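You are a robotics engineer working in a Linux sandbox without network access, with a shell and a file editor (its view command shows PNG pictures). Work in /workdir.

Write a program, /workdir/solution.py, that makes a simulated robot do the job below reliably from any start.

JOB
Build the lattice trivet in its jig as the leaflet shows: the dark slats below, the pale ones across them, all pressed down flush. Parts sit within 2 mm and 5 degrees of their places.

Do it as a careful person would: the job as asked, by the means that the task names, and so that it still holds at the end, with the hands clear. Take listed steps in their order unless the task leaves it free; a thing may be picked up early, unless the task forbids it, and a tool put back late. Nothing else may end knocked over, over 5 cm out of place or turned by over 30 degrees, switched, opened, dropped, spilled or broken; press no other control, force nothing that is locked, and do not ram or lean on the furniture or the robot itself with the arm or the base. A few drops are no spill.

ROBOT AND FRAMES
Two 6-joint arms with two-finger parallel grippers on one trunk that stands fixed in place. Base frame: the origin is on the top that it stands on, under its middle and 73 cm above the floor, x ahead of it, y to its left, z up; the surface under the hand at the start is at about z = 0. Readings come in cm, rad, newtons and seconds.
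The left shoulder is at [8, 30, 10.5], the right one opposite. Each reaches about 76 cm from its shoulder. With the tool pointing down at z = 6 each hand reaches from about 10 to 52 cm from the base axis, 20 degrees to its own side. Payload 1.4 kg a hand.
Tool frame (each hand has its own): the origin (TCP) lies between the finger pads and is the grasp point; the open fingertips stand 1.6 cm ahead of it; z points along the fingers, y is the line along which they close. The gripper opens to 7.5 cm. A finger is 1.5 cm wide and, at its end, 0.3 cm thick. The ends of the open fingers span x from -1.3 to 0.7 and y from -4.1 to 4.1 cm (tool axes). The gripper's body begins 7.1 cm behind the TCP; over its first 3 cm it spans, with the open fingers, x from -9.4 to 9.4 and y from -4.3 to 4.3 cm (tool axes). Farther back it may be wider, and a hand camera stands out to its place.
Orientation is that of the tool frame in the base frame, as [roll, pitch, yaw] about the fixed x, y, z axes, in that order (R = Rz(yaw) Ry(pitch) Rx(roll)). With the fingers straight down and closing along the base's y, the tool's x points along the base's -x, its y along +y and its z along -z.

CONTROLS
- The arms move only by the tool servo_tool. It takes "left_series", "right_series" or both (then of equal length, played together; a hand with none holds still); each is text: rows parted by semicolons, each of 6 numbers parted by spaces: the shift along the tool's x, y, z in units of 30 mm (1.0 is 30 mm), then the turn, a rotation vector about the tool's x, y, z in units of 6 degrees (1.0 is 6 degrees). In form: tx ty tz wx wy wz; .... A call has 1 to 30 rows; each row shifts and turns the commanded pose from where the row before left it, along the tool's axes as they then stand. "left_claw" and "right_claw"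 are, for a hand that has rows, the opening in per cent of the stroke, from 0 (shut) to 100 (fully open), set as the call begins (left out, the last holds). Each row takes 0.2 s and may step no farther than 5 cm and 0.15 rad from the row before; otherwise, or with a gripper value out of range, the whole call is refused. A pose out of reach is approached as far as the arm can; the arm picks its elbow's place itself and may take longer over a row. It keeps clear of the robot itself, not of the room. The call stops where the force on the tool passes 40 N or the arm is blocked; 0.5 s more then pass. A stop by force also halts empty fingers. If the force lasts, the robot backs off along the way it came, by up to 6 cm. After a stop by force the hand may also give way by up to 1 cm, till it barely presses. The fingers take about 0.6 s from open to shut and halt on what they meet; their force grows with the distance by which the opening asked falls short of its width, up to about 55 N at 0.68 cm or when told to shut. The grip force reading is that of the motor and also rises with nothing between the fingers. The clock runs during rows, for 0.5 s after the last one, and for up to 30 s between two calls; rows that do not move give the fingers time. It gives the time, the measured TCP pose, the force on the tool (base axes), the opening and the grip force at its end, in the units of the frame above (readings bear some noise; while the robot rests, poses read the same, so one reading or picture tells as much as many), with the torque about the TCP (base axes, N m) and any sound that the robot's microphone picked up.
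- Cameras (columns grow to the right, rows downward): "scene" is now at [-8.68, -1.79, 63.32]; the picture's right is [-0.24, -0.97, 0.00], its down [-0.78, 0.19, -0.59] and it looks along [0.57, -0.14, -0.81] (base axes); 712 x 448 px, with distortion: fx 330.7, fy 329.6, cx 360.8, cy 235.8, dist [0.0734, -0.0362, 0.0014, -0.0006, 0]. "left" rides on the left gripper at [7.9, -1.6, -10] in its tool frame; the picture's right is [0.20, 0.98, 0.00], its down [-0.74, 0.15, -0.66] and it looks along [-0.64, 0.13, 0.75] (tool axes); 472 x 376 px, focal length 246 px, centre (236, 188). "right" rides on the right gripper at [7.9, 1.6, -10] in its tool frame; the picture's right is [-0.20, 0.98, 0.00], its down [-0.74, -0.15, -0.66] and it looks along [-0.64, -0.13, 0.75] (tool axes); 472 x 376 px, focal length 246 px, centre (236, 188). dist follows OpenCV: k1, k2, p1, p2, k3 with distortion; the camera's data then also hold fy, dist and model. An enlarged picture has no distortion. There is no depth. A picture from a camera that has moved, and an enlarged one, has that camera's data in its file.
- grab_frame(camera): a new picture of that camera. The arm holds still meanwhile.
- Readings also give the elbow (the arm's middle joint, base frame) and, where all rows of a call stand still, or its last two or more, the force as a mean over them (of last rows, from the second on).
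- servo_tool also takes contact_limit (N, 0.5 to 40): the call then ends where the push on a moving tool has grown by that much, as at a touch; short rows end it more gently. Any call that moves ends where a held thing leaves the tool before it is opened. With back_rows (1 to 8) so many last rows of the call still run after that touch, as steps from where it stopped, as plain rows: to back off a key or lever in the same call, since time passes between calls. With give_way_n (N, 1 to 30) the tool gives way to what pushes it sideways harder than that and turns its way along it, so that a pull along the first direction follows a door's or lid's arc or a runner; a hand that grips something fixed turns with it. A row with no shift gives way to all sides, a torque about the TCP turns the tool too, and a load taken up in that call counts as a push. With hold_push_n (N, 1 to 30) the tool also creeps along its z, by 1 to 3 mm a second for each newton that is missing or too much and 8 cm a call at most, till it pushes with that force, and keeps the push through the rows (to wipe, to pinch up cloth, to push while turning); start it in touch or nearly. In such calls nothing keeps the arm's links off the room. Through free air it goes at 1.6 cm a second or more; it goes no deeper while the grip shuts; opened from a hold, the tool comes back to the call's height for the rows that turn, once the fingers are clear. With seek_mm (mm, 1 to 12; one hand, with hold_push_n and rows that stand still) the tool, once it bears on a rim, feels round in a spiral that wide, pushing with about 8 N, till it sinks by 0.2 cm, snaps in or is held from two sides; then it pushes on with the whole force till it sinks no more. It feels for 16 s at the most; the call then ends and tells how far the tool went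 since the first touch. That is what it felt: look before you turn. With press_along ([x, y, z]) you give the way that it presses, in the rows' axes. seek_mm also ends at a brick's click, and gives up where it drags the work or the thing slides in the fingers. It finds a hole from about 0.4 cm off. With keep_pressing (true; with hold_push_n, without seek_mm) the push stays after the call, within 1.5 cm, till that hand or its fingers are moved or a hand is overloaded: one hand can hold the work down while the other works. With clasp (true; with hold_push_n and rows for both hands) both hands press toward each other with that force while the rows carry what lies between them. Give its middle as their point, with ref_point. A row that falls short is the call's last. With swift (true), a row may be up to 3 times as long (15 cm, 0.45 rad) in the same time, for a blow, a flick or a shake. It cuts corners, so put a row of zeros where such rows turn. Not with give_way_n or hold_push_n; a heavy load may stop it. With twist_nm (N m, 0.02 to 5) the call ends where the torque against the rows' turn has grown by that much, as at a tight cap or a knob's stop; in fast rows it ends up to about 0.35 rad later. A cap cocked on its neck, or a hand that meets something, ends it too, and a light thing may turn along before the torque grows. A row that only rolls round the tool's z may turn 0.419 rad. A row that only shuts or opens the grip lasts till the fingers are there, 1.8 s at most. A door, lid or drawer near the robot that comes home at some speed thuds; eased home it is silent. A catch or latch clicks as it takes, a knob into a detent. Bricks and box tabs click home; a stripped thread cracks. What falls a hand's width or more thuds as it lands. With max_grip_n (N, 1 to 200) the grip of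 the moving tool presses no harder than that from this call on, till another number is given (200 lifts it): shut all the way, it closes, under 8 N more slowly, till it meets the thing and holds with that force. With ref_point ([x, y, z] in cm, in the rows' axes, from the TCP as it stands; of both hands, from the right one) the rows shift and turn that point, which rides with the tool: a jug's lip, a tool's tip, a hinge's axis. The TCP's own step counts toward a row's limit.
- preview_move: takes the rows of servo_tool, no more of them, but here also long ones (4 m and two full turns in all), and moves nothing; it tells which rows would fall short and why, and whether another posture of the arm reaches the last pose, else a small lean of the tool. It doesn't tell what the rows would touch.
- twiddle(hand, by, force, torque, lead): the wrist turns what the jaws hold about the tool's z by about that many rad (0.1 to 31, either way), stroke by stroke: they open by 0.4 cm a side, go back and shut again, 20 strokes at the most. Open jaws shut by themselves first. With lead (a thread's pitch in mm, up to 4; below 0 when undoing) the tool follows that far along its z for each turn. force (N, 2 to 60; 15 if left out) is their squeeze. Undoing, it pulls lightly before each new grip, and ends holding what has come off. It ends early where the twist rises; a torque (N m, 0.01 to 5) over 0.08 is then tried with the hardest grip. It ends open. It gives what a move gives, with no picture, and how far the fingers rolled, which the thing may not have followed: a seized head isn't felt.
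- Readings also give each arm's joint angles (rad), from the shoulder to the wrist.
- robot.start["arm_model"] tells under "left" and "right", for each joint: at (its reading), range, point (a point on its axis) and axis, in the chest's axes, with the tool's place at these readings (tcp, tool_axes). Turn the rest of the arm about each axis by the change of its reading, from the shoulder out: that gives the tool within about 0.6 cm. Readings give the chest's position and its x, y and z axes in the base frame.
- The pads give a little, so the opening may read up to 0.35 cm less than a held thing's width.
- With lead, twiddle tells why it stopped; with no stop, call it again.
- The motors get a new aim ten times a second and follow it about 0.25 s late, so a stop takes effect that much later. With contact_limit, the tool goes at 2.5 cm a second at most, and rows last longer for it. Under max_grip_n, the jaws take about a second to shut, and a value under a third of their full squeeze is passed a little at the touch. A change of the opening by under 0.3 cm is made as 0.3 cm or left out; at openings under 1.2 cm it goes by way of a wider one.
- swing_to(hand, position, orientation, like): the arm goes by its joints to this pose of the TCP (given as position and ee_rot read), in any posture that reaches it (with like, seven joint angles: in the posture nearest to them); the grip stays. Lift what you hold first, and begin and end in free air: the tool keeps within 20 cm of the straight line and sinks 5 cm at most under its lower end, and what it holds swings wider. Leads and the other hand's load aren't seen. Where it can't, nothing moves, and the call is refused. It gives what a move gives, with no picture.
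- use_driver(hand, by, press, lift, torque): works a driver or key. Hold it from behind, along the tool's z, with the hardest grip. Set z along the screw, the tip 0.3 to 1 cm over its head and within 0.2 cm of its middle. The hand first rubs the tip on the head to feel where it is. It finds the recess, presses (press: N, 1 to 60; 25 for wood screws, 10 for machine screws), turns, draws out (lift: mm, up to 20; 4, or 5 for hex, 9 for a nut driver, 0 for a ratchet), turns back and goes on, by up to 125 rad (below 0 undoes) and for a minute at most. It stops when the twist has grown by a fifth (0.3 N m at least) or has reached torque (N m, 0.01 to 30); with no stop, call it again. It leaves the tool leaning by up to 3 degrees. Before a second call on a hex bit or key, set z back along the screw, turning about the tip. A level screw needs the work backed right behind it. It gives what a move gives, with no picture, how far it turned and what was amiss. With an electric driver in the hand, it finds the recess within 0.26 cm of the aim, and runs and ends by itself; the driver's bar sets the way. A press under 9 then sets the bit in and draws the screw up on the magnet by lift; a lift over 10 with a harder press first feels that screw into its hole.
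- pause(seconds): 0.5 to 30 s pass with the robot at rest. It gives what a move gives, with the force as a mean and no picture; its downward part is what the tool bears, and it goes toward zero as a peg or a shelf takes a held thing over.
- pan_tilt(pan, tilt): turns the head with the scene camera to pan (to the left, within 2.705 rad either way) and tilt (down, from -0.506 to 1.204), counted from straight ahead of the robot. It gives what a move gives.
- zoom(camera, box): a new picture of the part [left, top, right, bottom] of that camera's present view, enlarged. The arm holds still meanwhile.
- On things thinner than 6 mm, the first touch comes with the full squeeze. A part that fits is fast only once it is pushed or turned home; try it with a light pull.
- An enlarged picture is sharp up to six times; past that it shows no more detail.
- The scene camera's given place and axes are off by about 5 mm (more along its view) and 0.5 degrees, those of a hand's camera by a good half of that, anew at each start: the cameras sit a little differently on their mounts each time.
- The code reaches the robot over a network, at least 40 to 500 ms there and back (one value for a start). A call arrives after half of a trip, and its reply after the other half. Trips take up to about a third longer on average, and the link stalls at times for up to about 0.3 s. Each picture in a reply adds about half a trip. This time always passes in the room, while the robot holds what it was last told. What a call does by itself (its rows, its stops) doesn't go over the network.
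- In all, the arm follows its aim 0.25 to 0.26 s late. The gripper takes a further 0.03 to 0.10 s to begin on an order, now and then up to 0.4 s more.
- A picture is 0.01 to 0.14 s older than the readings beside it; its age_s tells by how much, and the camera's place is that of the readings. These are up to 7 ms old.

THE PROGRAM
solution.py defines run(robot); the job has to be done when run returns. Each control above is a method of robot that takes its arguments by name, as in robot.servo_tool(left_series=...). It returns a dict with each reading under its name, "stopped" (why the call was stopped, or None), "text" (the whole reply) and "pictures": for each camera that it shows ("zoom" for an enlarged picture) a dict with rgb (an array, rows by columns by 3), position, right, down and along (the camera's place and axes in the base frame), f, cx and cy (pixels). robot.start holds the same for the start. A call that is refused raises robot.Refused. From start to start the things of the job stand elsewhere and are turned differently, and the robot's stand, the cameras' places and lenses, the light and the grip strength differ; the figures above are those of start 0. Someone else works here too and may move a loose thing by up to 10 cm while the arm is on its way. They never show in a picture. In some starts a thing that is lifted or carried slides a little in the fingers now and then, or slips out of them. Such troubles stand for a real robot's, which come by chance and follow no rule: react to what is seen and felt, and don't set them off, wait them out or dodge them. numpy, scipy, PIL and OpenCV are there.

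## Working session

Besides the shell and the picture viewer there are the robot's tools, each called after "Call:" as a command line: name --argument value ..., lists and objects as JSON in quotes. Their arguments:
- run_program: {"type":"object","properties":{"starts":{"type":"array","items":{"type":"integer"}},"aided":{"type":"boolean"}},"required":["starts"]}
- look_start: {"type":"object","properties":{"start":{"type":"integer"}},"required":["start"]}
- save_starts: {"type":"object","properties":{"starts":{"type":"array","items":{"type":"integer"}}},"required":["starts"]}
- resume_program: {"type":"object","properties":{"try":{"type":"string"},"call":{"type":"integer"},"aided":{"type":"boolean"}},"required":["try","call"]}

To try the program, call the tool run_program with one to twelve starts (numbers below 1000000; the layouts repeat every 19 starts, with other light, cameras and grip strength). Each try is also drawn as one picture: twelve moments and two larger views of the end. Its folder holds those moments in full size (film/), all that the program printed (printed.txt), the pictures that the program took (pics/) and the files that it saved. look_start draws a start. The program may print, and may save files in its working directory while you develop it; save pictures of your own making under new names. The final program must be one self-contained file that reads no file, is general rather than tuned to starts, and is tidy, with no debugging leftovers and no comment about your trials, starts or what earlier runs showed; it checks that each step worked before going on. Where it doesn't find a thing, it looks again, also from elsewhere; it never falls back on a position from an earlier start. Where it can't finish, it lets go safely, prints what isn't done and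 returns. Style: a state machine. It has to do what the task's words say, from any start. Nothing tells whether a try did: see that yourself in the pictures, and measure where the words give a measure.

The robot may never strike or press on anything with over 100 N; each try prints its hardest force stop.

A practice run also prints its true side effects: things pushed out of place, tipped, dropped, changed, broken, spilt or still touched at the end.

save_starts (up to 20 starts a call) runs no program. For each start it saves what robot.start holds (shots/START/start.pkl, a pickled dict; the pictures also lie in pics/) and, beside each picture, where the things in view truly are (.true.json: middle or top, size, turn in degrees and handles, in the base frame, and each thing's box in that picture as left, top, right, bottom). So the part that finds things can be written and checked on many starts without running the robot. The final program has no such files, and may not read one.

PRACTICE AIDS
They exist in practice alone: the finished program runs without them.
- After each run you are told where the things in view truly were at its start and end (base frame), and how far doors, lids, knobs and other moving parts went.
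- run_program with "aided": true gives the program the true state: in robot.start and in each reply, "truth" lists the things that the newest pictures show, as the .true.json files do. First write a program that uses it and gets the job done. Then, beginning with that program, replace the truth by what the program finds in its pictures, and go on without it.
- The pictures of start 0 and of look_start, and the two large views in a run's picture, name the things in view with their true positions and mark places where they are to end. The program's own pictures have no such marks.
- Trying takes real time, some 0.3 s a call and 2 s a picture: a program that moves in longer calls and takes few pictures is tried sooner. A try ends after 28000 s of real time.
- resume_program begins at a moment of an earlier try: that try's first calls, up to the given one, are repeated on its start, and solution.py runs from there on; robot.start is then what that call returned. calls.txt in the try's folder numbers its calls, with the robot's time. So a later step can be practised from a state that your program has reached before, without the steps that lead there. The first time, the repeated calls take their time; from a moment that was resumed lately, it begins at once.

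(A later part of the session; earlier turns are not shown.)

Call:
run_program --starts '[0,9,1,2]' --aided true

```text
start 0: the program ran to its end; ended at 416 s after 164 calls; force stops 0; side effects: trivet dark0 is still touched; picture: runs/018_start0/film.png
truly, at the start (base frame, cm): trivet jig middle [42.2, -8.3, 2.0], turned 83.0 degrees; long walnut slat middle [36.0, 27.0, 2.0], turned -9.0 degrees; long walnut slat middle [37.2, 13.4, 2.0], turned 168.0 degrees; short walnut slat middle [38.5, 21.3, 2.0], turned -23.0 degrees; short walnut slat middle [44.1, 33.9, 2.0], turned 144.0 degrees; long maple slat middle [33.2, -22.8, 1.1], turned 173.0 degrees; long maple slat middle [40.1, -38.6, 2.0], turned 1.0 degrees; long maple slat middle [47.1, -44.2, 2.0], turned 0.0 degrees; short maple slat middle [38.5, -33.8, 2.0], turned -1.0 degrees; short maple slat middle [42.0, -52.2, 1.8], turned -152.0 degrees; dark slat board middle [37.6, 23.8, 0.5], turned -97.0 degrees; pale slat board middle [40.1, -38.6, 0.5], turned -90.0 degrees; orange featherboard middle [38.4, 51.0, 0.7], turned 1.0 degrees; new featherboard middle [38.4, 60.5, 0.7], turned -4.0 degrees; trivet leaflet middle [67.3, -7.4, 13.3], turned -90.0 degrees
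truly, at the end (base frame, cm): trivet jig middle [36.5, -3.4, 2.0], turned 84.0 degrees; long walnut slat middle [17.3, -2.5, 4.0], turned -80.0 degrees; long walnut slat middle [34.5, -3.1, 4.5], turned 83.0 degrees; short walnut slat middle [38.5, 21.3, 2.0], turned -23.0 degrees; short walnut slat middle [44.1, 33.9, 2.0], turned 144.0 degrees; long maple slat middle [33.2, -22.8, 1.1], turned 173.0 degrees; long maple slat middle [40.1, -38.6, 2.0], turned 1.0 degrees; long maple slat middle [47.1, -44.2, 2.0], turned 0.0 degrees; short maple slat middle [38.5, -33.8, 2.0], turned -1.0 degrees; short maple slat middle [42.0, -52.2, 1.8], turned -152.0 degrees; dark slat board middle [37.6, 23.8, 0.5], turned -97.0 degrees
Setback: the jig is not where it was.
Setback: the long dark slat is not seen in the left hand.
Setback: the long dark slat is not seen in the left hand.
Setback: the long dark slat is not seen in the left hand.
Setback: the long dark slat is not seen in the left hand.
Setback: the long dark slat is not seen in the left hand.
Setback: the long dark slat is not seen in the left hand.
Not done, still to be set: long dark slat, short dark slat, short dark slat, long pale slat, long pale slat, long pale slat, short pale slat, short pale slat

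start 9: the program ran to its end; ended at 877 s after 456 calls; force stops 0; side effects: none; picture: runs/018_start9/film.png
truly, at the start (base frame, cm): trivet jig middle [34.2, 5.6, 2.0], turned -80.0 degrees; long walnut slat middle [31.5, 40.8, 2.0], turned -178.0 degrees; long walnut slat middle [32.9, 26.8, 2.0], turned 3.0 degrees; short walnut slat middle [33.6, 32.6, 2.0], turned 5.0 degrees; short walnut slat middle [27.0, 36.5, 2.0], turned -1.0 degrees; long maple slat middle [35.3, -13.9, 2.0], turned 2.0 degrees; long maple slat middle [34.5, -23.5, 2.0], turned 1.0 degrees; long maple slat middle [32.2, -28.7, 2.0], turned -4.0 degrees; short maple slat middle [37.3, -18.0, 2.0], turned 16.0 degrees; short maple slat middle [40.2, -38.8, 1.1], turned 166.0 degrees; dark slat board middle [33.5, 35.6, 0.5], turned -87.0 degrees; pale slat board middle [34.5, -23.5, 0.5], turned -90.0 degrees; trivet leaflet middle [62.5, 7.0, 13.3], turned -90.0 degrees; orange featherboard middle [33.4, 66.0, 0.7], turned 1.0 degrees
truly, at the end (base frame, cm): trivet jig middle [34.2, 5.6, 2.0], turned -80.0 degrees; long walnut slat middle [36.1, 5.9, 4.5], turned 100.0 degrees; long walnut slat middle [32.2, 5.2, 4.5], turned -80.0 degrees; short walnut slat middle [40.1, 6.6, 4.5], turned -80.0 degrees; short walnut slat middle [28.3, 4.5, 4.5], turned -80.0 degrees; long maple slat middle [33.5, 9.5, 4.5], turned 10.0 degrees; long maple slat middle [34.8, 1.6, 4.5], turned 10.0 degrees; long maple slat middle [34.2, 5.5, 4.5], turned 10.0 degrees; short maple slat middle [35.5, -2.4, 4.5], turned 10.0 degrees; short maple slat middle [25.0, -27.2, 2.0], turned -100.0 degrees; orange featherboard middle [33.4, 66.0, 0.7], turned 1.0 degrees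; new featherboard middle [33.4, 75.5, 0.7], turned -4.0 degrees; dark slat board middle [33.5, 35.6, 0.5], turned -87.0 degrees
Setback: the short pale slat cannot be handed over.
Setback: the short pale slat cannot be handed over.
Setback: the short pale slat cannot be handed over.
Setback: the short pale slat cannot be handed over.
Setback: the short pale slat cannot be handed over.
Setback: the short pale slat cannot be handed over.
Setback: the short pale slat cannot be handed over.
Not done, still to be set: short pale slat

start 1: the program ran to its end; ended at 778 s after 402 calls; force stops 0; side effects: none; picture: runs/018_start1/film.png
truly, at the start (base frame, cm): trivet jig middle [35.0, 2.0, 2.0], turned -90.0 degrees; long walnut slat middle [44.1, 34.5, 2.0], turned -85.0 degrees; long walnut slat middle [26.9, 17.0, 0.6], turned 1.0 degrees; short walnut slat middle [31.3, 29.7, 2.0], turned -11.0 degrees; short walnut slat middle [26.9, 41.4, 2.0], turned 131.0 degrees; long maple slat middle [39.1, -15.7, 2.0], turned -164.0 degrees; long maple slat middle [33.0, -26.6, 2.0], turned -2.0 degrees; long maple slat middle [31.9, -31.3, 2.0], turned -3.0 degrees; short maple slat middle [31.6, -21.7, 2.0], turned -4.0 degrees; short maple slat middle [30.4, -40.2, 0.6], turned 176.0 degrees; dark slat board middle [33.2, 33.2, 0.5], turned -80.0 degrees; pale slat board middle [33.0, -26.6, 0.5], turned -93.0 degrees; orange featherboard middle [33.4, 61.0, 0.7], turned 1.0 degrees; trivet leaflet middle [62.5, 2.0, 13.3], turned -90.0 degrees; new featherboard middle [33.4, 70.5, 0.7], turned -4.0 degrees
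truly, at the end (base frame, cm): trivet jig middle [35.0, 2.0, 2.0], turned -90.0 degrees; long walnut slat middle [33.0, 2.0, 4.5], turned 90.0 degrees; long walnut slat middle [37.0, 2.0, 4.5], turned 90.0 degrees; short walnut slat middle [29.0, 2.0, 4.5], turned -90.0 degrees; short walnut slat middle [41.0, 2.0, 4.5], turned 90.0 degrees; long maple slat middle [35.0, 5.9, 4.5], turned -180.0 degrees; long maple slat middle [35.0, -2.0, 4.5], turned 0.0 degrees; long maple slat middle [35.0, 2.0, 4.5], turned 0.0 degrees; short maple slat middle [35.0, -6.1, 4.5], turned 0.0 degrees; short maple slat middle [15.8, -8.8, 0.6], turned -140.0 degrees; orange featherboard middle [33.4, 61.0, 0.7], turned 1.0 degrees; new featherboard middle [33.4, 70.5, 0.7], turned -4.0 degrees; dark slat board middle [33.2, 33.2, 0.5], turned -80.0 degrees
Setback: no free way for the right arm.
Setback: no free way for the right arm.
Setback: the left hand does not see the short pale slat held out to it.
Setback: the left hand does not see the short pale slat held out to it.
Not done, still to be set: short pale slat

start 2: the program ran to its end; ended at 295 s after 135 calls; force stops 0; side effects: trivet dark1 is still touched; picture: runs/018_start2/film.png
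truly, at the start (base frame, cm): trivet jig middle [35.5, 11.3, 2.0], turned -76.0 degrees; long walnut slat middle [40.6, 46.8, 2.0], turned 11.0 degrees; long walnut slat middle [37.2, 33.7, 2.0], turned -7.0 degrees; short walnut slat middle [39.2, 37.0, 2.0], turned 166.0 degrees; short walnut slat middle [36.2, 56.9, 0.6], turned -6.0 degrees; long maple slat middle [40.3, -9.5, 2.0], turned 0.0 degrees; long maple slat middle [39.1, -19.1, 2.0], turned -1.0 degrees; long maple slat middle [38.2, -23.9, 2.0], turned -2.0 degrees; short maple slat middle [37.7, -14.2, 2.0], turned -3.0 degrees; short maple slat middle [36.7, -32.1, 1.9], turned -140.0 degrees; pale slat board middle [39.1, -19.1, 0.5], turned -92.0 degrees; dark slat board middle [39.2, 42.2, 0.5], turned -97.0 degrees; trivet leaflet middle [67.5, 12.0, 13.3], turned -90.0 degrees; orange featherboard middle [38.4, 71.0, 0.7], turned 1.0 degrees
truly, at the end (base frame, cm): trivet jig middle [32.8, 12.5, 2.0], turned -76.0 degrees; long walnut slat middle [40.6, 46.8, 2.0], turned 11.0 degrees; long walnut slat middle [13.8, 6.2, 4.4], turned -101.0 degrees; short walnut slat middle [39.2, 37.0, 2.0], turned 166.0 degrees; short walnut slat middle [36.2, 56.9, 0.6], turned -6.0 degrees; long maple slat middle [40.3, -9.5, 2.0], turned 0.0 degrees; long maple slat middle [39.1, -19.1, 2.0], turned -1.0 degrees; long maple slat middle [38.2, -23.9, 2.0], turned -2.0 degrees; short maple slat middle [37.7, -14.2, 2.0], turned -3.0 degrees; short maple slat middle [36.7, -32.1, 1.9], turned -140.0 degrees; pale slat board middle [39.1, -19.1, 0.5], turned -92.0 degrees; dark slat board middle [39.2, 42.2, 0.5], turned -97.0 degrees
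Setback: the long dark slat is not seen in the left hand.
Setback: the long dark slat is not seen in the left hand.
Setback: the long dark slat is not seen in the left hand.
Setback: the long dark slat is not seen in the left hand.
Setback: the long dark slat is not seen in the left hand.
Setback: the long dark slat is not seen in the left hand.
Setback: the long dark slat is not seen in the left hand.
Not done, still to be set: long dark slat, long dark slat, short dark slat, short dark slat, long pale slat, long pale slat, long pale slat, short pale slat, short pale slat
```

```bash
cd /workdir && ls && ls src tmp exp && wc -l src/* && cat build.sh && ls -d */ | head -50
```

```text
__pycache__
build.sh
exp
pics
runs
shots
solution.py
src
start0
tmp
exp:
base.py
e1.py
e2.py
e3.py
e4.py
e5.py
e6.py
e7.py
e8.py
e9.py
kin.py
vis.py

src:
10_geometry.py
20_vision.py
30_survey.py
40_arm.py
50_plan.py
60_job.py
90_rec.py

tmp:
a.png
att.py
b.png
cal.pkl
data.py
dev.py
ed.py
fing.pkl
m0.png
m12.png
m18.png
m6.png
meas.py
mont.py
o1
o1.txt
o2
o2.txt
s.sh
show.py
stitched.pkl
t.py
t10.py
t11.py
t12.py
t13.py
t14.py
t15.py
t16.py
t17.py
t18.py
t19.py
t2.py
t20.py
t3.py
t4.py
t5.py
t6.py
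t7.py
t8.py
t9.py
worlds.pkl
  198 src/10_geometry.py
  195 src/20_vision.py
  313 src/30_survey.py
  316 src/40_arm.py
  193 src/50_plan.py
  471 src/60_job.py
   23 src/90_rec.py
 1709 total
#!/bin/bash
cd /workdir
if [ "$1" = final ]; then cat src/[0-8]*.py | grep -v '  #D$' > solution.py; else cat src/*.py $1 > solution.py; fi
python -m py_compile solution.py && wc -l solution.py
__pycache__/
exp/
pics/
runs/
shots/
src/
start0/
tmp/
```

```bash
cd /workdir && cat src/10_geometry.py src/20_vision.py
```

```text
"""Builds the lattice trivet in its jig.

Lengths are in cm, angles in rad and poses are 4 x 4 matrices. The head camera
finds the jig and the slats, each arm is calibrated against the jig with its
hand camera, and a state machine (class Job) then sets one slat after another.
"""
import contextlib
import itertools
from collections import namedtuple

import cv2
import numpy as np
from scipy.optimize import least_squares
from scipy.spatial.transform import Rotation

# ------------------------------------------------------------------ geometry

EX, EY, EZ = np.eye(3)
DEG = np.pi / 180


def rot(axis, angle):
    """Rotation matrix about the axis 'x', 'y' or 'z'."""
    c, s = np.cos(angle), np.sin(angle)
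    i, j = {'x': (1, 2), 'y': (2, 0), 'z': (0, 1)}[axis]
    R = np.eye(3)
    R[i, i], R[i, j], R[j, i], R[j, j] = c, -s, s, c
    return R


def pose(position=(0, 0, 0), R=None):
    T = np.eye(4)
    T[:3, 3] = position
    if R is not None:
        T[:3, :3] = R
    return T


def turn(axis, angle):
    return pose(R=rot(axis, angle))


HALF_TURN = turn('z', np.pi)


def inv(T):
    return pose(-T[:3, :3].T @ T[:3, 3], T[:3, :3].T)


def apply(T, points):
    return np.asarray(points) @ T[:3, :3].T + T[:3, 3]


def from_vector(d):
    """Pose from a shift and a rotation vector."""
    return pose(d[:3], cv2.Rodrigues(np.array(d[3:], float))[0])


def to_vector(T):
    return np.r_[T[:3, 3], Rotation.from_matrix(T[:3, :3]).as_rotvec()]


def unit(v):
    return v / np.maximum(np.linalg.norm(v, axis=-1, keepdims=True), 1e-9)


def heading(T):
    return np.arctan2(T[1, 0], T[0, 0])


def levelled(T, z):
    return pose([T[0, 3], T[1, 3], z], rot('z', heading(T)))


def box_distance(points, boxes):
    """Signed distance of each point from the nearest of the boxes (low, high corner)."""
    q = np.maximum(boxes[:, 0] - points[:, None], points[:, None] - boxes[:, 1])
    return (np.linalg.norm(np.maximum(q, 0), axis=2) + np.minimum(q.max(2), 0)).min(1)


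def crosses(starts, ends, boxes):
    """Whether each segment passes through one of the boxes."""
    way = (ends - starts)[:, None] + 1e-9
    a, b = (boxes[:, 0] - starts[:, None]) / way, (boxes[:, 1] - starts[:, None]) / way
    enter, leave = np.minimum(a, b).max(2), np.maximum(a, b).min(2)
    return ((enter < leave) & (leave > 0) & (enter < 1)).any(1)


# -------------------------------------------------------------------- models

THICK, HIGH, NOTCH, PITCH = 1.2, 2.2, 1.3, 4.0
JIG_TOP, GROOVE_DEPTH, BOARD_TOP = 3.9, 0.5, 0.9


class Shape:
    """A rigid thing: points on its edges, to find it, and boxes that fill it.

    An edge is given by its ends, the normals of its two faces and its bevel.
    A bevel has two borders; the points of an edge stand for them by turns.
    """

    def __init__(self, look, edges, boxes, spacing=0.4):
        rows = []
        for p, q, face_a, face_b, bevel in edges:
            p, q = np.array(p, float), np.array(q, float)
            length = np.linalg.norm(q - p)
            count = max(4 if abs(p[1] - q[1]) == THICK else 1, round((length - 0.3) / spacing))
            for k in range(count):
                point = p + (0.15 + (k + 0.5) / count * (length - 0.3)) * unit(q - p)
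                rows.append(np.r_[point, unit(q - p), face_a, face_b, bevel, k % 2])
        self.look, self.edges, self.boxes = look, np.array(rows), np.array(boxes, float)


class Slat(Shape):
    """A kind of slat. Its x runs along it; its z points up in the finished trivet."""

    def __init__(self, name, look, length, notches):
        self.name, self.length = name, length
        self.notches = (np.arange(notches) - (notches - 1) / 2) * PITCH
        up = 1 if look == 'dark' else -1
        cuts = np.r_[-length / 2, (self.notches[:, None] + [-NOTCH / 2, NOTCH / 2]).ravel(), length / 2]
        profile = [(cuts[0], -1)]
        for i in range(len(cuts) - 1):
            profile += [(cuts[i], 1 - i % 2), (cuts[i + 1], 1 - i % 2)]
        profile = np.array([(x, 0, z * up * HIGH / 2) for x, z in profile + [(cuts[-1], -1)]])
        ahead = np.roll(profile, -1, 0)
        normals = up * np.cross(unit(ahead - profile), EY)
        edges = []
        for p, q, normal, before in zip(profile, ahead, normals, np.roll(normals, 1, 0)):
            for side in (-EY, EY):
                edges.append((p + side * THICK / 2, q + side * THICK / 2, normal, side, 0.08))
            if p[2]:
                edges.append((p - EY * THICK / 2, p + EY * THICK / 2, normal, before, 0.12))
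        spans = [(cuts[0], cuts[-1], -up)] + [(a, b, up) for a, b in cuts.reshape(-1, 2)]
        boxes = [[(a, -THICK / 2, min(0, z * HIGH / 2)), (b, THICK / 2, max(0, z * HIGH / 2))] for a, b, z in spans]
        super().__init__(look, edges, boxes)
        self.upper_part = Shape(look, [e for e in edges if e[0][2] + e[1][2] > -HIGH / 2 - 0.1], boxes)


LONG_DARK = Slat('long dark slat', 'dark', 21.0, 5)
SHORT_DARK = Slat('short dark slat', 'dark', 13.5, 3)
LONG_PALE = Slat('long pale slat', 'pale', 17.5, 4)
SHORT_PALE = Slat('short pale slat', 'pale', 9.5, 2)


class Slot:
    """The place of a slat in the jig's frame, and the leaflet's step that fills it.

    A slat that is a little off its place is caught at the height 'catch' above it.
    """

    def __init__(self, step, kind, place):
        self.step, self.kind, self.pose = step, kind, place
        self.catch = GROOVE_DEPTH if kind.look == 'dark' else HIGH / 2


SEAT = HIGH / 2 - GROOVE_DEPTH
SLOTS = ([Slot(step, kind, pose([0, v, SEAT]))
          for step, kind, v in ((1, LONG_DARK, -2), (1, LONG_DARK, 2), (2, SHORT_DARK, -6), (2, SHORT_DARK, 6))]
         + [Slot(step, kind, pose([u, 0, SEAT], rot('z', np.pi / 2)))
            for step, kind, u in ((3, LONG_PALE, 0), (4, LONG_PALE, -4), (4, LONG_PALE, 4),
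                                  (5, SHORT_PALE, -8), (5, SHORT_PALE, 8))])


def rim(x, y, half_x, half_y, outward=1):
    """The four upper edges of a block (outward = 1) or of a pocket (-1)."""
    corners = np.array([(x + i * half_x, y + j * half_y, 0) for i, j in ((1, -1), (1, 1), (-1, 1), (-1, -1))])
    return [(p, q, EZ, outward * np.cross(unit(q - p), EZ), 0) for p, q in zip(corners, np.roll(corners, -1, 0))]


def make_jig():
    """The jig; its origin is the middle of its top and its x runs along the dark slats."""
    grooves = np.array([(0, s.pose[1, 3], s.kind.length / 2 + 0.05, 0.65) if s.kind.look == 'dark'
                        else (s.pose[0, 3], 0, 0.8, s.kind.length / 2 + 0.25) for s in SLOTS])
    edges = rim(0, 0, 13, 10.5) + [e for groove in grooves for e in rim(*groove, outward=-1)]
    jig = Shape('jig', edges, [[(-13, -10.5, -JIG_TOP), (13, 10.5, 0)]], spacing=0.5)
    near = (abs(jig.edges[:, None, :2] - grooves[:, :2]) < grooves[:, 2:] + 0.15).all(2)
    jig.edges = jig.edges[near.sum(1) < 2]
    return jig


JIG = make_jig()
BOARD = Shape('board', rim(0, 0, 12.5, 15.5), [[(-12.5, -15.5, -BOARD_TOP), (12.5, 15.5, 0)]], spacing=0.8)
LEAFLET = Shape('leaflet', rim(6, 0, 6, 21)[1:], [[(0, -21, -1), (31, 21, 0)]], spacing=0.8)
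LEAFLET_SLOPE = 62 * DEG

Thing = namedtuple('Thing', 'shape pose')


def without(things, thing):
    return [other for other in things if other is not thing]


def assembly(slots, jig=np.eye(4)):
    """The jig with the slats that sit in these slots."""
    return [Thing(JIG, jig)] + [Thing(slot.kind, jig @ slot.pose) for slot in slots]


# -------------------------------------------------------------------- vision

Fit = namedtuple('Fit', 'pose quality count')
Outline = namedtuple('Outline', 'points pixels inward cues weights')
EDGE_SHIFT = 0.5


def colour_cues(rgb):
    """Brightness, redness and blueness: their differences do not depend on the exposure."""
    logs = np.log(np.maximum(rgb, 0) + 6)
    return logs @ np.float32([[0.2, 3, -1], [0.8, -4.8, 0], [0, 1.8, 1]])


class View:
    """A picture with its camera's pose, in which things are fitted by their edges."""

    def __init__(self, picture, camera):
        self.rgb = picture['rgb'].astype(np.float32)
        self.focal = picture['f']
        self.centre = np.array([picture['cx'], picture['cy']]) - 0.5
        self.camera = camera
        self.hidden = np.zeros(self.rgb.shape[:2], np.uint8)
        self.blurs, self.fields = {}, {}

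    def project(self, points, T=np.eye(4)):
        X = apply(inv(self.camera) @ T, points)
        return X[..., :2] / np.maximum(X[..., 2:], 0.5) * self.focal + self.centre

    def on_plane(self, pixels, z):
        rays = np.c_[(pixels - self.centre) / self.focal, np.ones(len(pixels))] @ self.camera[:3, :3].T
        return self.camera[:3, 3] + rays * ((z - self.camera[2, 3]) / rays[:, 2:])

    def shows(self, pixels):
        size = np.array(self.hidden.shape[::-1])
        ij = np.clip(pixels, 0, size - 1).astype(int)
        return ((pixels > 3) & (pixels < size - 4)).all(-1) & (self.hidden[ij[..., 1], ij[..., 0]] == 0)

    def hide(self, points, margin=3):
        """Leaves out of all fits what lies behind the hull of these points."""
        hull = cv2.convexHull(np.clip(self.project(points), -5000, 5000).round().astype(np.int32))
        cv2.fillConvexPoly(self.hidden, hull, 1)
        cv2.polylines(self.hidden, [hull], True, 1, 2 * margin)
        self.fields = {}

    def blurred(self, sigma):
        if sigma not in self.blurs:
            self.blurs[sigma] = cv2.GaussianBlur(self.rgb, (0, 0), sigma)
        return self.blurs[sigma]

    def field(self, sigma):
        """Smoothed directions in which the three colour cues rise."""
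        if sigma not in self.fields:
            cues = colour_cues(self.blurred(1.3))
            gx, gy = (cv2.Sobel(cues, cv2.CV_32F, *d, scale=1 / 8) for d in ((1, 0), (0, 1)))
            power = gx * gx + gy * gy
            gain = np.sqrt(power) / (power + np.float32([0.03, 0.07, 0.03]) ** 2)
            gain[self.hidden > 0] = 0
            self.fields[sigma] = [cv2.GaussianBlur(g * gain, (0, 0), sigma) for g in (gx, gy)]
        return self.fields[sigma]

    def outline(self, shape, T, others=()):
        """The visible edge points of a thing, and how the colour should change across each.

        A list of things in place of the shape is taken as one rigid whole.
        """
        if isinstance(shape, list):
            parts = [Thing(part.shape, T @ part.pose) for part in shape]
            lines = [self.outline(*part, without(parts, part) + list(others)) for part in parts]
            lines = [line._replace(points=apply(part.pose, line.points)) for line, part in zip(lines, shape)]
            return Outline(*map(np.concatenate, zip(*lines)))
        point, along, face_a, face_b, bevel, border = np.split(shape.edges, [3, 6, 9, 12, 13], 1)
        eye = apply(inv(T), self.camera[:3, 3])
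        ray = unit(eye - point)
        front_a, front_b = (ray * face_a).sum(1) > 0, (ray * face_b).sum(1) > 0
        crease = front_a & front_b
        up_a, up_b = face_a @ T[2, :3], face_b @ T[2, :3]
        first = np.where(crease, up_a >= up_b, front_a)[:, None]
        face, other = np.where(first, face_a, face_b), np.where(first, face_b, face_a)
        across = unit(np.cross(along, ray))
        lean = abs((across * face).sum(1)) - abs((across * other).sum(1))
        share = np.where(crease, border[:, 0] if shape.look == 'pale' else 0.5, lean < 0)[:, None]
        point = point - bevel * (share * face + (1 - share) * other)
        pixels = self.project(point, T)
        keep = (front_a | front_b) & self.shows(pixels)
        inner = shape.boxes + [[0.1], [-0.1]]
        keep &= ~crosses(point, eye, inner)
        for thing in others:
            M = inv(thing.pose) @ T
            keep &= ~crosses(apply(M, point + 0.3 * ray), apply(M, eye), thing.shape.boxes + [[-0.1], [0.1]])
        point, pixels, face, other, along, ray = (a[keep] for a in (point, pixels, face, other, along, ray))
        tangent = unit(self.project(point + 0.01 * along, T) - pixels)
        inward = np.c_[-tangent[:, 1], tangent[:, 0]]
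        inward *= np.sign((inward * (self.project(point - 0.01 * other, T) - pixels)).sum(1))[:, None]
        top = face @ T[2, :3] > 0.7
        free = ~crease[keep] & ~crosses(point, point - 30 * ray, inner)
        cues, weights = np.zeros((len(point), 3), np.float32), np.ones(len(point))
        if shape.look == 'dark':
            cues[free, 1], cues[top & ~free, 0] = 1, 1
            weights[~free] = 0.4
        elif shape.look == 'pale':
            cues[top, 0] = 1
            weights[~top] = 0.5
        else:
            cues[:] = {'jig': (1, 0, 0), 'leaflet': (1, 0, 0), 'board': (0, 0, 1), 'finger': (-1, 0, 0)}[shape.look]
        return Outline(point, pixels, inward, cues, weights)

    def edges_near(self, line, radius):
        """For each outline point, the offset of the likeliest edge in the picture and its merit."""
        sigma = 0.7 if radius < 5 else 1.4
        step, span = 0.7 * sigma, 4
        count = int(2.5 * radius / step) + span
        offsets = np.arange(-count, count + 1) * step
        xy = (line.pixels[:, None] + offsets[:, None] * line.inward[:, None]).astype(np.float32)
        rgb = cv2.remap(self.blurred(sigma), xy, None, cv2.INTER_CUBIC, borderMode=cv2.BORDER_REPLICATE)
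        cues = colour_cues(rgb)
        change = cues[:, 2 * span:] - cues[:, :-2 * span]
        contrast = np.where(line.cues.any(1)[:, None], (change * line.cues[:, None]).sum(2), abs(change).max(2))
        contrast = np.maximum(contrast, 0) ** 2
        slope = np.linalg.norm(rgb[:, 2:] - rgb[:, :-2], axis=2)[:, span - 2:2 - span]
        a, b, c = slope[:, :-2], slope[:, 1:-1], slope[:, 2:]
        merit = ((b >= a) & (b > c)) * contrast / (contrast + 0.12 ** 2) * b / (b + 5)
        found = offsets[span:-span] + step * 0.5 * (a - c) / np.minimum(a - 2 * b + c, -1e-6)
        best = np.arange(len(rgb)), (merit * np.exp(-0.5 * (found / radius) ** 2)).argmax(1)
        return found[best] * (merit[best] > 0), merit[best]

    def jacobian(self, line, T):
        """How far the outline points move across their edges with a small motion of the thing."""
        M = inv(self.camera) @ T
        X = apply(M, line.points)
        g = np.c_[line.inward, -(line.inward * X[:, :2]).sum(1) / X[:, 2]] * self.focal / X[:, 2:] @ M[:3, :3]
        return np.c_[g, np.cross(line.points, g)]

    def search(self, shape, guesses, shifts, others=(), sigma=2.5, keep=3):
        """The best few of the guessed poses, each tried with all the shifts (base frame)."""
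        gx, gy = self.field(sigma)
        found = []
        for T in guesses:
            line = self.outline(shape, T, others)
            use = line.cues.any(1)
            if use.sum() < 10:
                continue
            pixels = self.project(apply(T, line.points[use]) + shifts[:, None]).astype(np.float32)
            nx, ny = line.inward[use].T.astype(np.float32)[..., None] * line.cues[use] * line.weights[use, None]
            score = sum((cv2.remap(g, pixels, None, cv2.INTER_NEAREST) * n).sum((1, 2)) for g, n in ((gx, nx), (gy, ny)))
            for _ in range(keep):
                k = score.argmax()
                found.append((score[k] / np.sqrt(use.sum()), pose(shifts[k]) @ T))
                score[np.linalg.norm(shifts - shifts[k], axis=1) < 0.8] = -np.inf
        return [T for _, T in sorted(found, key=lambda f: -f[0])[:keep]]

    def refine(self, shape, T, spread, others=(), radii=(6, 4, 3, 2, 1.5, 1), prior=None):
        """Fits a thing's pose; spread tells how far it may lie from the prior, in its own axes.

        Blur shifts all edges of one sort alike; these shifts are fitted along with the pose.
        """
        prior = T if prior is None else prior
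        stiffness = np.diag(1 / np.square(np.r_[spread, [EDGE_SHIFT] * 4]))
        for radius in radii:
            line = self.outline(shape, T, others)
            if len(line.points) < 10:
                return Fit(T, 0, 0)
            offsets, merit = self.edges_near(line, radius)
            J = np.c_[self.jacobian(line, T), line.cues, ~line.cues.any(1)]
            pull, d = np.r_[to_vector(inv(T) @ prior), np.zeros(4)], np.zeros(10)
            for _ in range(5):
                w = line.weights * merit / (1 + (2 * (offsets - J @ d) / radius) ** 2) ** 2
                d = np.linalg.solve(J.T @ (J * w[:, None]) + stiffness, J.T @ (w * offsets) + stiffness @ pull)
            T = T @ from_vector(d[:6])
        match = merit * np.exp(-0.5 * (offsets - J @ d) ** 2)
        return Fit(T, np.average(match, weights=line.weights), line.weights.sum())

    def across_view(self, reach, step):
        """A grid of shifts at right angles to the line of sight."""
        return grid(self.camera[:3, 0], reach, self.camera[:3, 1], reach, step)


def grid(axis_a, reach_a, axis_b, reach_b, step):
    a, b = np.meshgrid(*(np.arange(-(r // step), r // step + 1) * step for r in (reach_a, reach_b)))
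    return a.reshape(-1, 1) * axis_a + b.reshape(-1, 1) * axis_b


def best_fit(fits):
    return max(fits, key=lambda fit: fit.quality * np.sqrt(fit.count), default=Fit(None, 0, 0))


def simplest_fit(*groups):
    """The best fit of the first group, unless one of a later, bolder group is clearly better."""
    return max(((fit.quality - 0.04 * k, fit) for k, fits in enumerate(groups) for fit in fits), key=lambda f: f[0])[1]


def camera_pose(picture):
    U, _, V = np.linalg.svd(np.c_[picture['right'], picture['down'], picture['along']])
    return pose(picture['position'], U @ V)
```

```bash
cd /workdir && cat src/30_survey.py
```

```text
# ------------------------------------------------------- finding the things

CELL = 0.25
AREA = (6, 70, -66, 70)
ROLLS = np.arange(4) * np.pi / 2
BAR_LEVEL = 2.5
GOOD_JIG, GOOD_HELD, GOOD_SLAT, SURE_SLAT = 0.4, 0.35, 0.45, 0.65


def stitch(tiles, camera, focal=900):
    """One view from several enlargements of the same camera, with their exposures matched."""
    spans = np.array([(np.array([(0, 0), t['rgb'].shape[1::-1]]) - (t['cx'], t['cy'])) * focal / t['f'] for t in tiles])
    low, size = spans[:, 0].min(0), np.ptp(spans.reshape(-1, 2), axis=0).astype(int)
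    total, weight = np.zeros((size[1], size[0], 3), np.float32), np.zeros((size[1], size[0]), np.float32)
    for tile, span in zip(tiles, spans):
        scale = focal / tile['f']
        warp = np.c_[np.eye(2) * scale, span[0] - low + (scale - 1) / 2]
        rgb = cv2.warpAffine(tile['rgb'].astype(np.float32), warp, size, flags=cv2.INTER_CUBIC)
        fade = np.outer(*(np.clip(np.minimum(np.arange(n), np.arange(n)[::-1]) - 3, 0, 40) for n in tile['rgb'].shape[:2]))
        share = cv2.warpAffine(fade.astype(np.float32), warp, size)
        both = (share > 1) & (weight > 1)
        if both.any():
            rgb *= np.median((total[both].sum(1) / weight[both] + 1) / (rgb[both].sum(1) + 1))
        total += rgb * share[..., None]
        weight += share
    view = View({'rgb': total / np.maximum(weight, 1e-3)[..., None], 'f': focal, 'cx': -low[0], 'cy': -low[1]}, camera)
    view.hidden = cv2.dilate((weight < 1).astype(np.uint8), np.ones((7, 7)))
    return view


def from_above(view, z):
    """Colour cues of the work area as if seen from above, with the mask of what the view shows."""
    x, y = np.meshgrid(np.arange(*AREA[:2], CELL), np.arange(*AREA[2:], CELL))
    pixels = view.project(np.dstack([x, y, np.full_like(x, z)])).astype(np.float32)
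    return colour_cues(cv2.remap(view.blurred(0.7), pixels, None, cv2.INTER_LINEAR)), view.shows(pixels)


def cell_place(column, row, z):
    return np.array([AREA[0] + column * CELL, AREA[2] + row * CELL, z])


def colour_at(view, points):
    pixels = view.project(points)
    column, row = pixels[view.shows(pixels)].round().astype(int).T
    return np.median(colour_cues(view.blurred(0.7)[row, column]), axis=0) if len(row) else np.full(3, np.nan)


def jig_colour(view, jig):
    line = view.outline(JIG, jig)
    rim_points = line.points[(abs(line.points[:, :2]) > (12.9, 10.4)).any(1)]
    return colour_at(view, apply(jig, rim_points * 0.94))


def fit_jig(view, guess, reach, turns=(0,), seated=(), others=(), spread=(2, 2, 2, 0.1, 0.1, 0.1), keep=4):
    """Fits the jig, together with the slats that sit in it, near a guessed pose."""
    whole = assembly(seated)
    guesses = view.search(whole, [guess @ turn('z', a) for a in turns], view.across_view(reach, 0.25), others, keep=keep)
    return best_fit(view.refine(whole, T, spread, others, radii=(8, 6, 4, 3, 2, 1.5, 1, 1)) for T in guesses)


def find_jig(view, seated=(), last=None):
    """The jig is the one large yellowish thing in the work area; its pattern also fits a pitch off."""
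    cues, shown = from_above(view, JIG_TOP)
    cues -= np.median(cues[shown], axis=0)
    yellow = shown & (cues[..., 2] < -0.12) & (cues[..., 1] < 0.15)
    mass = cv2.GaussianBlur(yellow.astype(np.float32), (0, 0), 6 / CELL)
    fit = fit_jig(view, pose(cell_place(*cv2.minMaxLoc(mass)[3], JIG_TOP)), 6, np.arange(0, 180, 4) * DEG, seated)
    guesses = [] if last is None else [last]
    if fit.pose is not None:
        guesses += [fit.pose @ pose(way * PITCH) for way in (EX, -EX, EY, -EY)]
    return best_fit([fit] + [fit_jig(view, T, 1, seated=seated, keep=1) for T in guesses])


def find_boards(view, jig):
    cues, shown = from_above(view, BOARD_TOP)
    blue = shown & (cues[..., 2] > jig_colour(view, jig)[2] + 0.5)
    blue = cv2.morphologyEx(blue.astype(np.uint8), cv2.MORPH_OPEN, np.ones((3, 3)))
    mass = cv2.GaussianBlur(blue.astype(np.float32), (0, 0), 8 / CELL)
    boards, others = [], [Thing(JIG, jig)]
    for _ in range(3):
        cell = cv2.minMaxLoc(mass)[3]
        cv2.circle(mass, cell, int(22 / CELL), 0, -1)
        guesses = [pose(cell_place(*cell, BOARD_TOP), rot('z', a)) for a in np.arange(0, 180, 3) * DEG]
        fit = best_fit(view.refine(BOARD, T, [2, 2, 0.02, 0.002, 0.002, 0.1], others)
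                       for T in view.search(BOARD, guesses, grid(EX, 7, EY, 7, 0.4), others))
        if fit.quality > 0.4 and all(np.linalg.norm(fit.pose[:3, 3] - b.pose[:3, 3]) > 20 for b in boards):
            boards.append(fit)
    return [Thing(BOARD, fit.pose) for fit in sorted(boards, key=lambda f: -f.quality * f.count)[:2]]


def find_leaflet(view, jig):
    guesses = [pose([60, jig[1, 3], 0], rot('z', a) @ rot('y', -LEAFLET_SLOPE)) for a in np.arange(-8, 9, 2) * DEG]
    fit = best_fit(view.refine(LEAFLET, T, [1, 1, 1, 0.05, 0.05, 0.05])
                   for T in view.search(LEAFLET, guesses, grid(EX, 18, EY, 12, 0.4), [Thing(JIG, jig)]))
    return [Thing(LEAFLET, fit.pose)] if fit.quality > 0.3 else []


def ground_under(points, things):
    """Height of what lies at each of the points: the table or one of the things."""
    z = np.zeros(len(points))
    for thing in things:
        M = inv(thing.pose)
        start, down = apply(M, points * [1, 1, 0])[:, None], M[:3, 2] + 1e-9
        a, b = (thing.shape.boxes[:, 0] - start) / down, (thing.shape.boxes[:, 1] - start) / down
        bottom, top = np.minimum(a, b).max(2), np.maximum(a, b).min(2)
        z = np.maximum(z, np.where(bottom < top, top, 0).max(1))
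    return z


def rest_poses(kind, centre, yaw, roll, things):
    """How a slat may come to rest on the things: level, or tipped over an edge."""
    s = np.linspace(-kind.length / 2, kind.length / 2, 41)
    z = ground_under(centre + s[:, None] * rot('z', yaw)[:, 0], things)
    slopes = np.tan(np.r_[0, np.arange(-35, 35.1, 0.5) * DEG])
    heights = (z - slopes[:, None] * s).max(1)
    picks = {np.argmin(heights + slopes * off + 1e-6 * abs(slopes)) for off in (-0.7, 0.7)}
    half = (HIGH if abs(np.cos(roll)) > 0.5 else THICK) / 2
    return [pose([*centre[:2], heights[k] + half], rot('z', yaw) @ rot('y', -np.arctan(slopes[k])) @ rot('x', roll))
            for k in picks]


def slat_map(cues, look, reference):
    """High where the colour is that of a slat; the reference is the jig's colour in the same camera."""
    light, red, blue = np.moveaxis(cues - reference, -1, 0)
    if look == 'dark':
        return np.clip(red, 0, 0.6) - 0.3 * np.maximum(abs(blue + 0.2) - 0.4, 0)
    return light - np.maximum(red - 0.05, 0) - 1.5 * np.maximum(abs(blue - 0.35) - 0.15, 0)


def bar_scores(view, kind, reference):
    """For each cell of the work area, how much it looks like the middle of such a slat, and at which heading."""
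    cues, shown = from_above(view, BAR_LEVEL)
    image = slat_map(cues, kind.look, reference).astype(np.float32)
    half, side, size = round(kind.length / 2 / CELL), round(2.2 / CELL), int(np.hypot(*image.shape))
    best, angles = np.zeros(image.shape, np.float32), np.zeros(image.shape)
    image[~shown] = np.median(image[shown]) if shown.any() else 0
    ground = cv2.medianBlur(np.clip(image * 80 + 160, 0, 255).astype(np.uint8), 49) / np.float32(80) - 2
    image = np.maximum(image, ground)
    for angle in range(0, 180, 3):
        warp = cv2.getRotationMatrix2D((image.shape[1] / 2, image.shape[0] / 2), angle, 1)
        warp[:, 2] += (size - np.array(image.shape[::-1])) / 2
        strip = cv2.blur(cv2.warpAffine(image, warp, (size, size), borderMode=cv2.BORDER_REPLICATE), (9, 4))
        ridge = strip - np.maximum(np.roll(strip, side, 0), np.roll(strip, -side, 0))
        ridge /= abs(ridge) + 0.4
        beyond = np.maximum(np.roll(ridge, half + 6, 1), np.roll(ridge, -half - 6, 1))
        score = cv2.blur(ridge, (2 * half - 3, 1)) - 0.15 * np.maximum(beyond, 0)
        score = cv2.warpAffine(score, warp, image.shape[::-1], flags=cv2.WARP_INVERSE_MAP | cv2.INTER_LINEAR)
        angles[score > best] = angle * DEG
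        best = np.maximum(best, score)
    return best * shown, angles


def strike_out(scores, view, slat):
    ends = view.on_plane(view.project(np.outer([-0.5, 0.5], EX * slat.shape.length), slat.pose), BAR_LEVEL)
    cells = ((ends[:, :2] - AREA[::2]) / CELL).round().astype(int)
    cv2.line(scores, *map(tuple, cells.tolist()), 0, round(3.4 / CELL))


def has_slat_colour(view, kind, T, reference):
    teeth = kind.boxes[1:, :, 0].mean(1)[:, None] + np.linspace(-0.6, 0.6, 5)
    points = apply(T, teeth.reshape(-1, 1) * EX) + EZ * (abs(T[2, 1]) * THICK + abs(T[2, 2]) * HIGH) / 2
    light, red, blue = colour_at(view, points) - reference
    return red > 0.25 and blue > -0.7 if kind.look == 'dark' else red < 0.15 and 0.1 < blue < 0.75 and light > -0.5


def fit_bar(view, kind, place, yaw, things):
    """The best fit of a slat, in any of its four attitudes, to a bar seen at this place."""
    guesses, fits = [], []
    for level in (0, BOARD_TOP, JIG_TOP, JIG_TOP + SEAT + HIGH / 2):
        for roll in ROLLS:
            half = (HIGH if abs(np.cos(roll)) > 0.5 else THICK) / 2
            centre = view.on_plane(view.project(place[None]), level + half * (1 if kind.look == 'dark' else 1.8))[0]
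            guesses += [(roll, T) for T in rest_poses(kind, centre, yaw, roll, things) if abs(T[2, 3] - half - level) < 1.2]
    way = rot('z', yaw)
    shifts = grid(way[:, 0], 2.4, way[:, 1], 1.2, 0.2)
    for roll in ROLLS:
        tried = [T @ pose(R=T[:3, :3].T @ rot('z', a * DEG) @ T[:3, :3])
                 for r, T in guesses if r == roll for a in (-6, -3, 0, 3, 6)]
        for T in view.search(kind, tried, shifts, things, sigma=1.8, keep=2):
            fits.append((view.refine(kind, T, rest_spread(T, 0.4, 0.05), things, radii=(3, 2, 1.5)), roll))
    settled = []
    for fit, roll in sorted(fits, key=lambda f: -f[0].quality * np.sqrt(f[0].count))[:3]:
        pixel = view.project(fit.pose[None, :3, 3])
        for dz in (-0.6, 0, 0.6):
            centre = view.on_plane(pixel, fit.pose[2, 3] + dz)[0]
            for T in rest_poses(kind, centre, heading(fit.pose), roll, things):
                T[:3, 3] = view.on_plane(pixel, T[2, 3])[0]
                if not any(abs(T - S).max() < 0.01 for S in settled):
                    settled.append(T)
    settled += [T @ turn('x', a * DEG) for T in settled if abs(T[2, 0]) > 0.01 for a in (-12, 12)]
    return best_fit(view.refine(kind, T, rest_spread(T, 0.08, 0.01), things, radii=(4, 3, 2, 1.5, 1)) for T in settled)


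def rest_spread(T, height, tilt):
    """The spread for fitting a slat that is free to slide and turn, but hardly to rise or tilt."""
    roll = 0.1 if abs(T[2, 0]) > 0.01 else tilt
    return [1, 1, height, roll, tilt, 0.1] if abs(T[2, 2]) > 0.7 else [1, height, 1, roll, 0.1, tilt]


def overlap(a, b):
    """The share of slat a that runs along slat b."""
    s = np.linspace(-0.5, 0.5, 21)[:, None] * a.shape.length * EX
    return (box_distance(apply(inv(b.pose) @ a.pose, s), b.shape.boxes) < 0.8).mean()


def find_slats(view, wanted, reference, things):
    """Finds the wanted slats (a list of kinds, the long ones first) besides the known things."""
    fits, known = [], [t for t in things if isinstance(t.shape, Slat)]
    for thing in things:
        if thing.shape is LEAFLET:
            view.hide(apply(thing.pose, [(0, -21, 0), (0, 21, 0), (31, 21, 0), (31, -21, 0)]))
    for kind in dict.fromkeys(wanted):
        scores, angles = bar_scores(view, kind, reference)
        for slat in known + [slat for fit, slat in fits if fit.quality > SURE_SLAT]:
            strike_out(scores, view, slat)
        for _ in range(wanted.count(kind) + 6):
            sure = sum(slat.shape is kind and fit.quality > SURE_SLAT for fit, slat in fits)
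            if scores.max() < 0.06 or sure >= wanted.count(kind):
                break
            cell = cv2.minMaxLoc(scores)[3]
            place, yaw = cell_place(*cell, BAR_LEVEL), angles[cell[::-1]]
            cv2.ellipse(scores, cell, (round(4 / CELL), round(1.5 / CELL)), yaw / DEG, 0, 360, 0, -1)
            fit = fit_bar(view, kind, place, yaw, things)
            if fit.quality > GOOD_SLAT and has_slat_colour(view, kind, fit.pose, reference):
                slat = Thing(kind, fit.pose)
                if all(overlap(slat, other) < 0.4 or fit.quality > f.quality for f, other in fits):
                    fits = [(f, o) for f, o in fits if o.shape is not kind or overlap(slat, o) < 0.4] + [(fit, slat)]
                if fit.quality > SURE_SLAT:
                    strike_out(scores, view, slat)
    found = []
    for _, slat in sorted(fits, key=lambda f: -f[0].quality * f[0].count ** 0.3):
        spare = wanted.count(slat.shape) - sum(t.shape is slat.shape for t in found)
        if spare and all(overlap(slat, t) < 0.4 for t in found + known):
            found.append(slat)
    return found


def fit_lying(view, slat, things):
    """Fits a slat near the place where it was last seen to lie."""
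    kind, T = slat
    guesses = [pose(T[:3, 3], rot('z', a * DEG) @ T[:3, :3]) for a in (-3, 0, 3)]
    guesses = view.search(kind, guesses, grid(T[:3, 0], 10, rot('z', heading(T)) @ EY, 1.5, 0.15), things, keep=4)
    return best_fit(view.refine(kind, G, rest_spread(G, 0.3, 0.03), things) for G in guesses)


def fit_held(view, slat, tool):
    """Fits the slat in a hand: it may have slid and turned between the pads, but stays parallel to them."""
    kind, T = slat
    axes = abs(T[:3, :3].T @ tool[:3, :3])
    firm, free = (np.r_[axes @ [0.5, 0.05, depth], axes @ [0.01, pitch, 0.008]] for depth, pitch in ((0.05, 0.004), (0.6, 0.08)))
    slid = view.search(kind, [T], grid(T[:3, 0], kind.length / 2, EZ, 0, 0.1))
    turned = [tool @ turn('y', a * DEG) @ inv(tool) @ T for a in range(-24, 25, 6)]
    turned = view.search(kind, turned, grid(tool[:3, 0], 4.5, tool[:3, 2], 1.2, 0.15))

    def fits(guesses, spread):
        return [view.refine(kind, G @ pose(EX * step), spread) for G in guesses for step in (-0.25, 0, 0.25)]

    return simplest_fit(fits([T], firm), fits(slid, firm), fits(turned, free))


def fit_slot(view, slot, jig, others):
    """Fits a slat by its upper edges: either it sits in its slot, or it is caught higher up."""
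    shape, T = slot.kind.upper_part, jig @ slot.pose
    raised = view.search(shape, [T], grid(T[:3, 0], 0.4, EZ, 1, 0.1) + (0.7 + slot.catch) * EZ, others)
    return simplest_fit(*([view.refine(shape, G, [play, play, 0.4, 0.02, 0.02, 0.01], others, radii=(4, 3, 2, 1.5, 1))
                           for G in guesses] for guesses, play in (([T], 0.04), (raised, 0.1))))


def end_offsets(kind, T, place):
    """How far the ends of a slat at T lie from those of one at the place: along, across and above."""
    ends = np.outer([-0.5, 0.5], EX * kind.length)
    return apply(inv(place) @ T, ends) - ends


def is_seated(fit, slot, jig):
    if fit.quality < GOOD_SLAT:
        return False
    offsets = end_offsets(slot.kind, fit.pose, jig @ slot.pose)
    return abs(offsets[:, :2]).max() < 0.3 and offsets[:, 2].mean() < 0.22 and offsets[:, 2].max() < 0.4


class Head:
    """The scene camera; its pose is corrected once, by the jig standing level on the table."""

    PANS = (0.05, 0.45, -0.35)

    def __init__(self, robot):
        self.robot, self.correction = robot, None

    def look(self, pan):
        """A sharp view of the work area, put together from enlargements."""
        self.robot.pan_tilt(pan=pan, tilt=0.97)
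        picture = self.robot.grab_frame(camera='scene')['pictures']['scene']
        whole, tiles = View(picture, camera_pose(picture)), []
        for xs, ys in itertools.product(((8, 36), (32, 62)), ((-62, -18), (-22, 24), (20, 66))):
            pixels = whole.project(list(itertools.product(xs, ys, (0, 5))))
            box = np.clip([pixels.min(0), pixels.max(0)], 0, whole.hidden.shape[::-1]).astype(int)
            if np.ptp(box, axis=0).min() > 40:
                tiles.append(self.robot.zoom(camera='scene', box=box.ravel().tolist())['pictures']['zoom'])
        return stitch(tiles, camera_pose(tiles[0]) @ (pose() if self.correction is None else self.correction))

    def level(self, view, seen, last):
        """Returns the jig's pose, given how it was seen and where it last stood, and corrects the view by it."""
        if last is None:
            true = levelled(seen, JIG_TOP)
            self.correction = inv(view.camera) @ true @ inv(seen) @ view.camera
        else:
            seen = seen if seen[:3, 0] @ last[:3, 0] > 0 else seen @ HALF_TURN
            true = levelled(pose(view.on_plane(view.project(seen[None, :3, 3]), JIG_TOP)[0], seen[:3, :3]), JIG_TOP)
            if np.linalg.norm(to_vector(inv(last) @ true) * [1, 1, 1, 30, 30, 30]) < 0.7:
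                true = last
        view.camera = true @ inv(seen) @ view.camera
        return true
```

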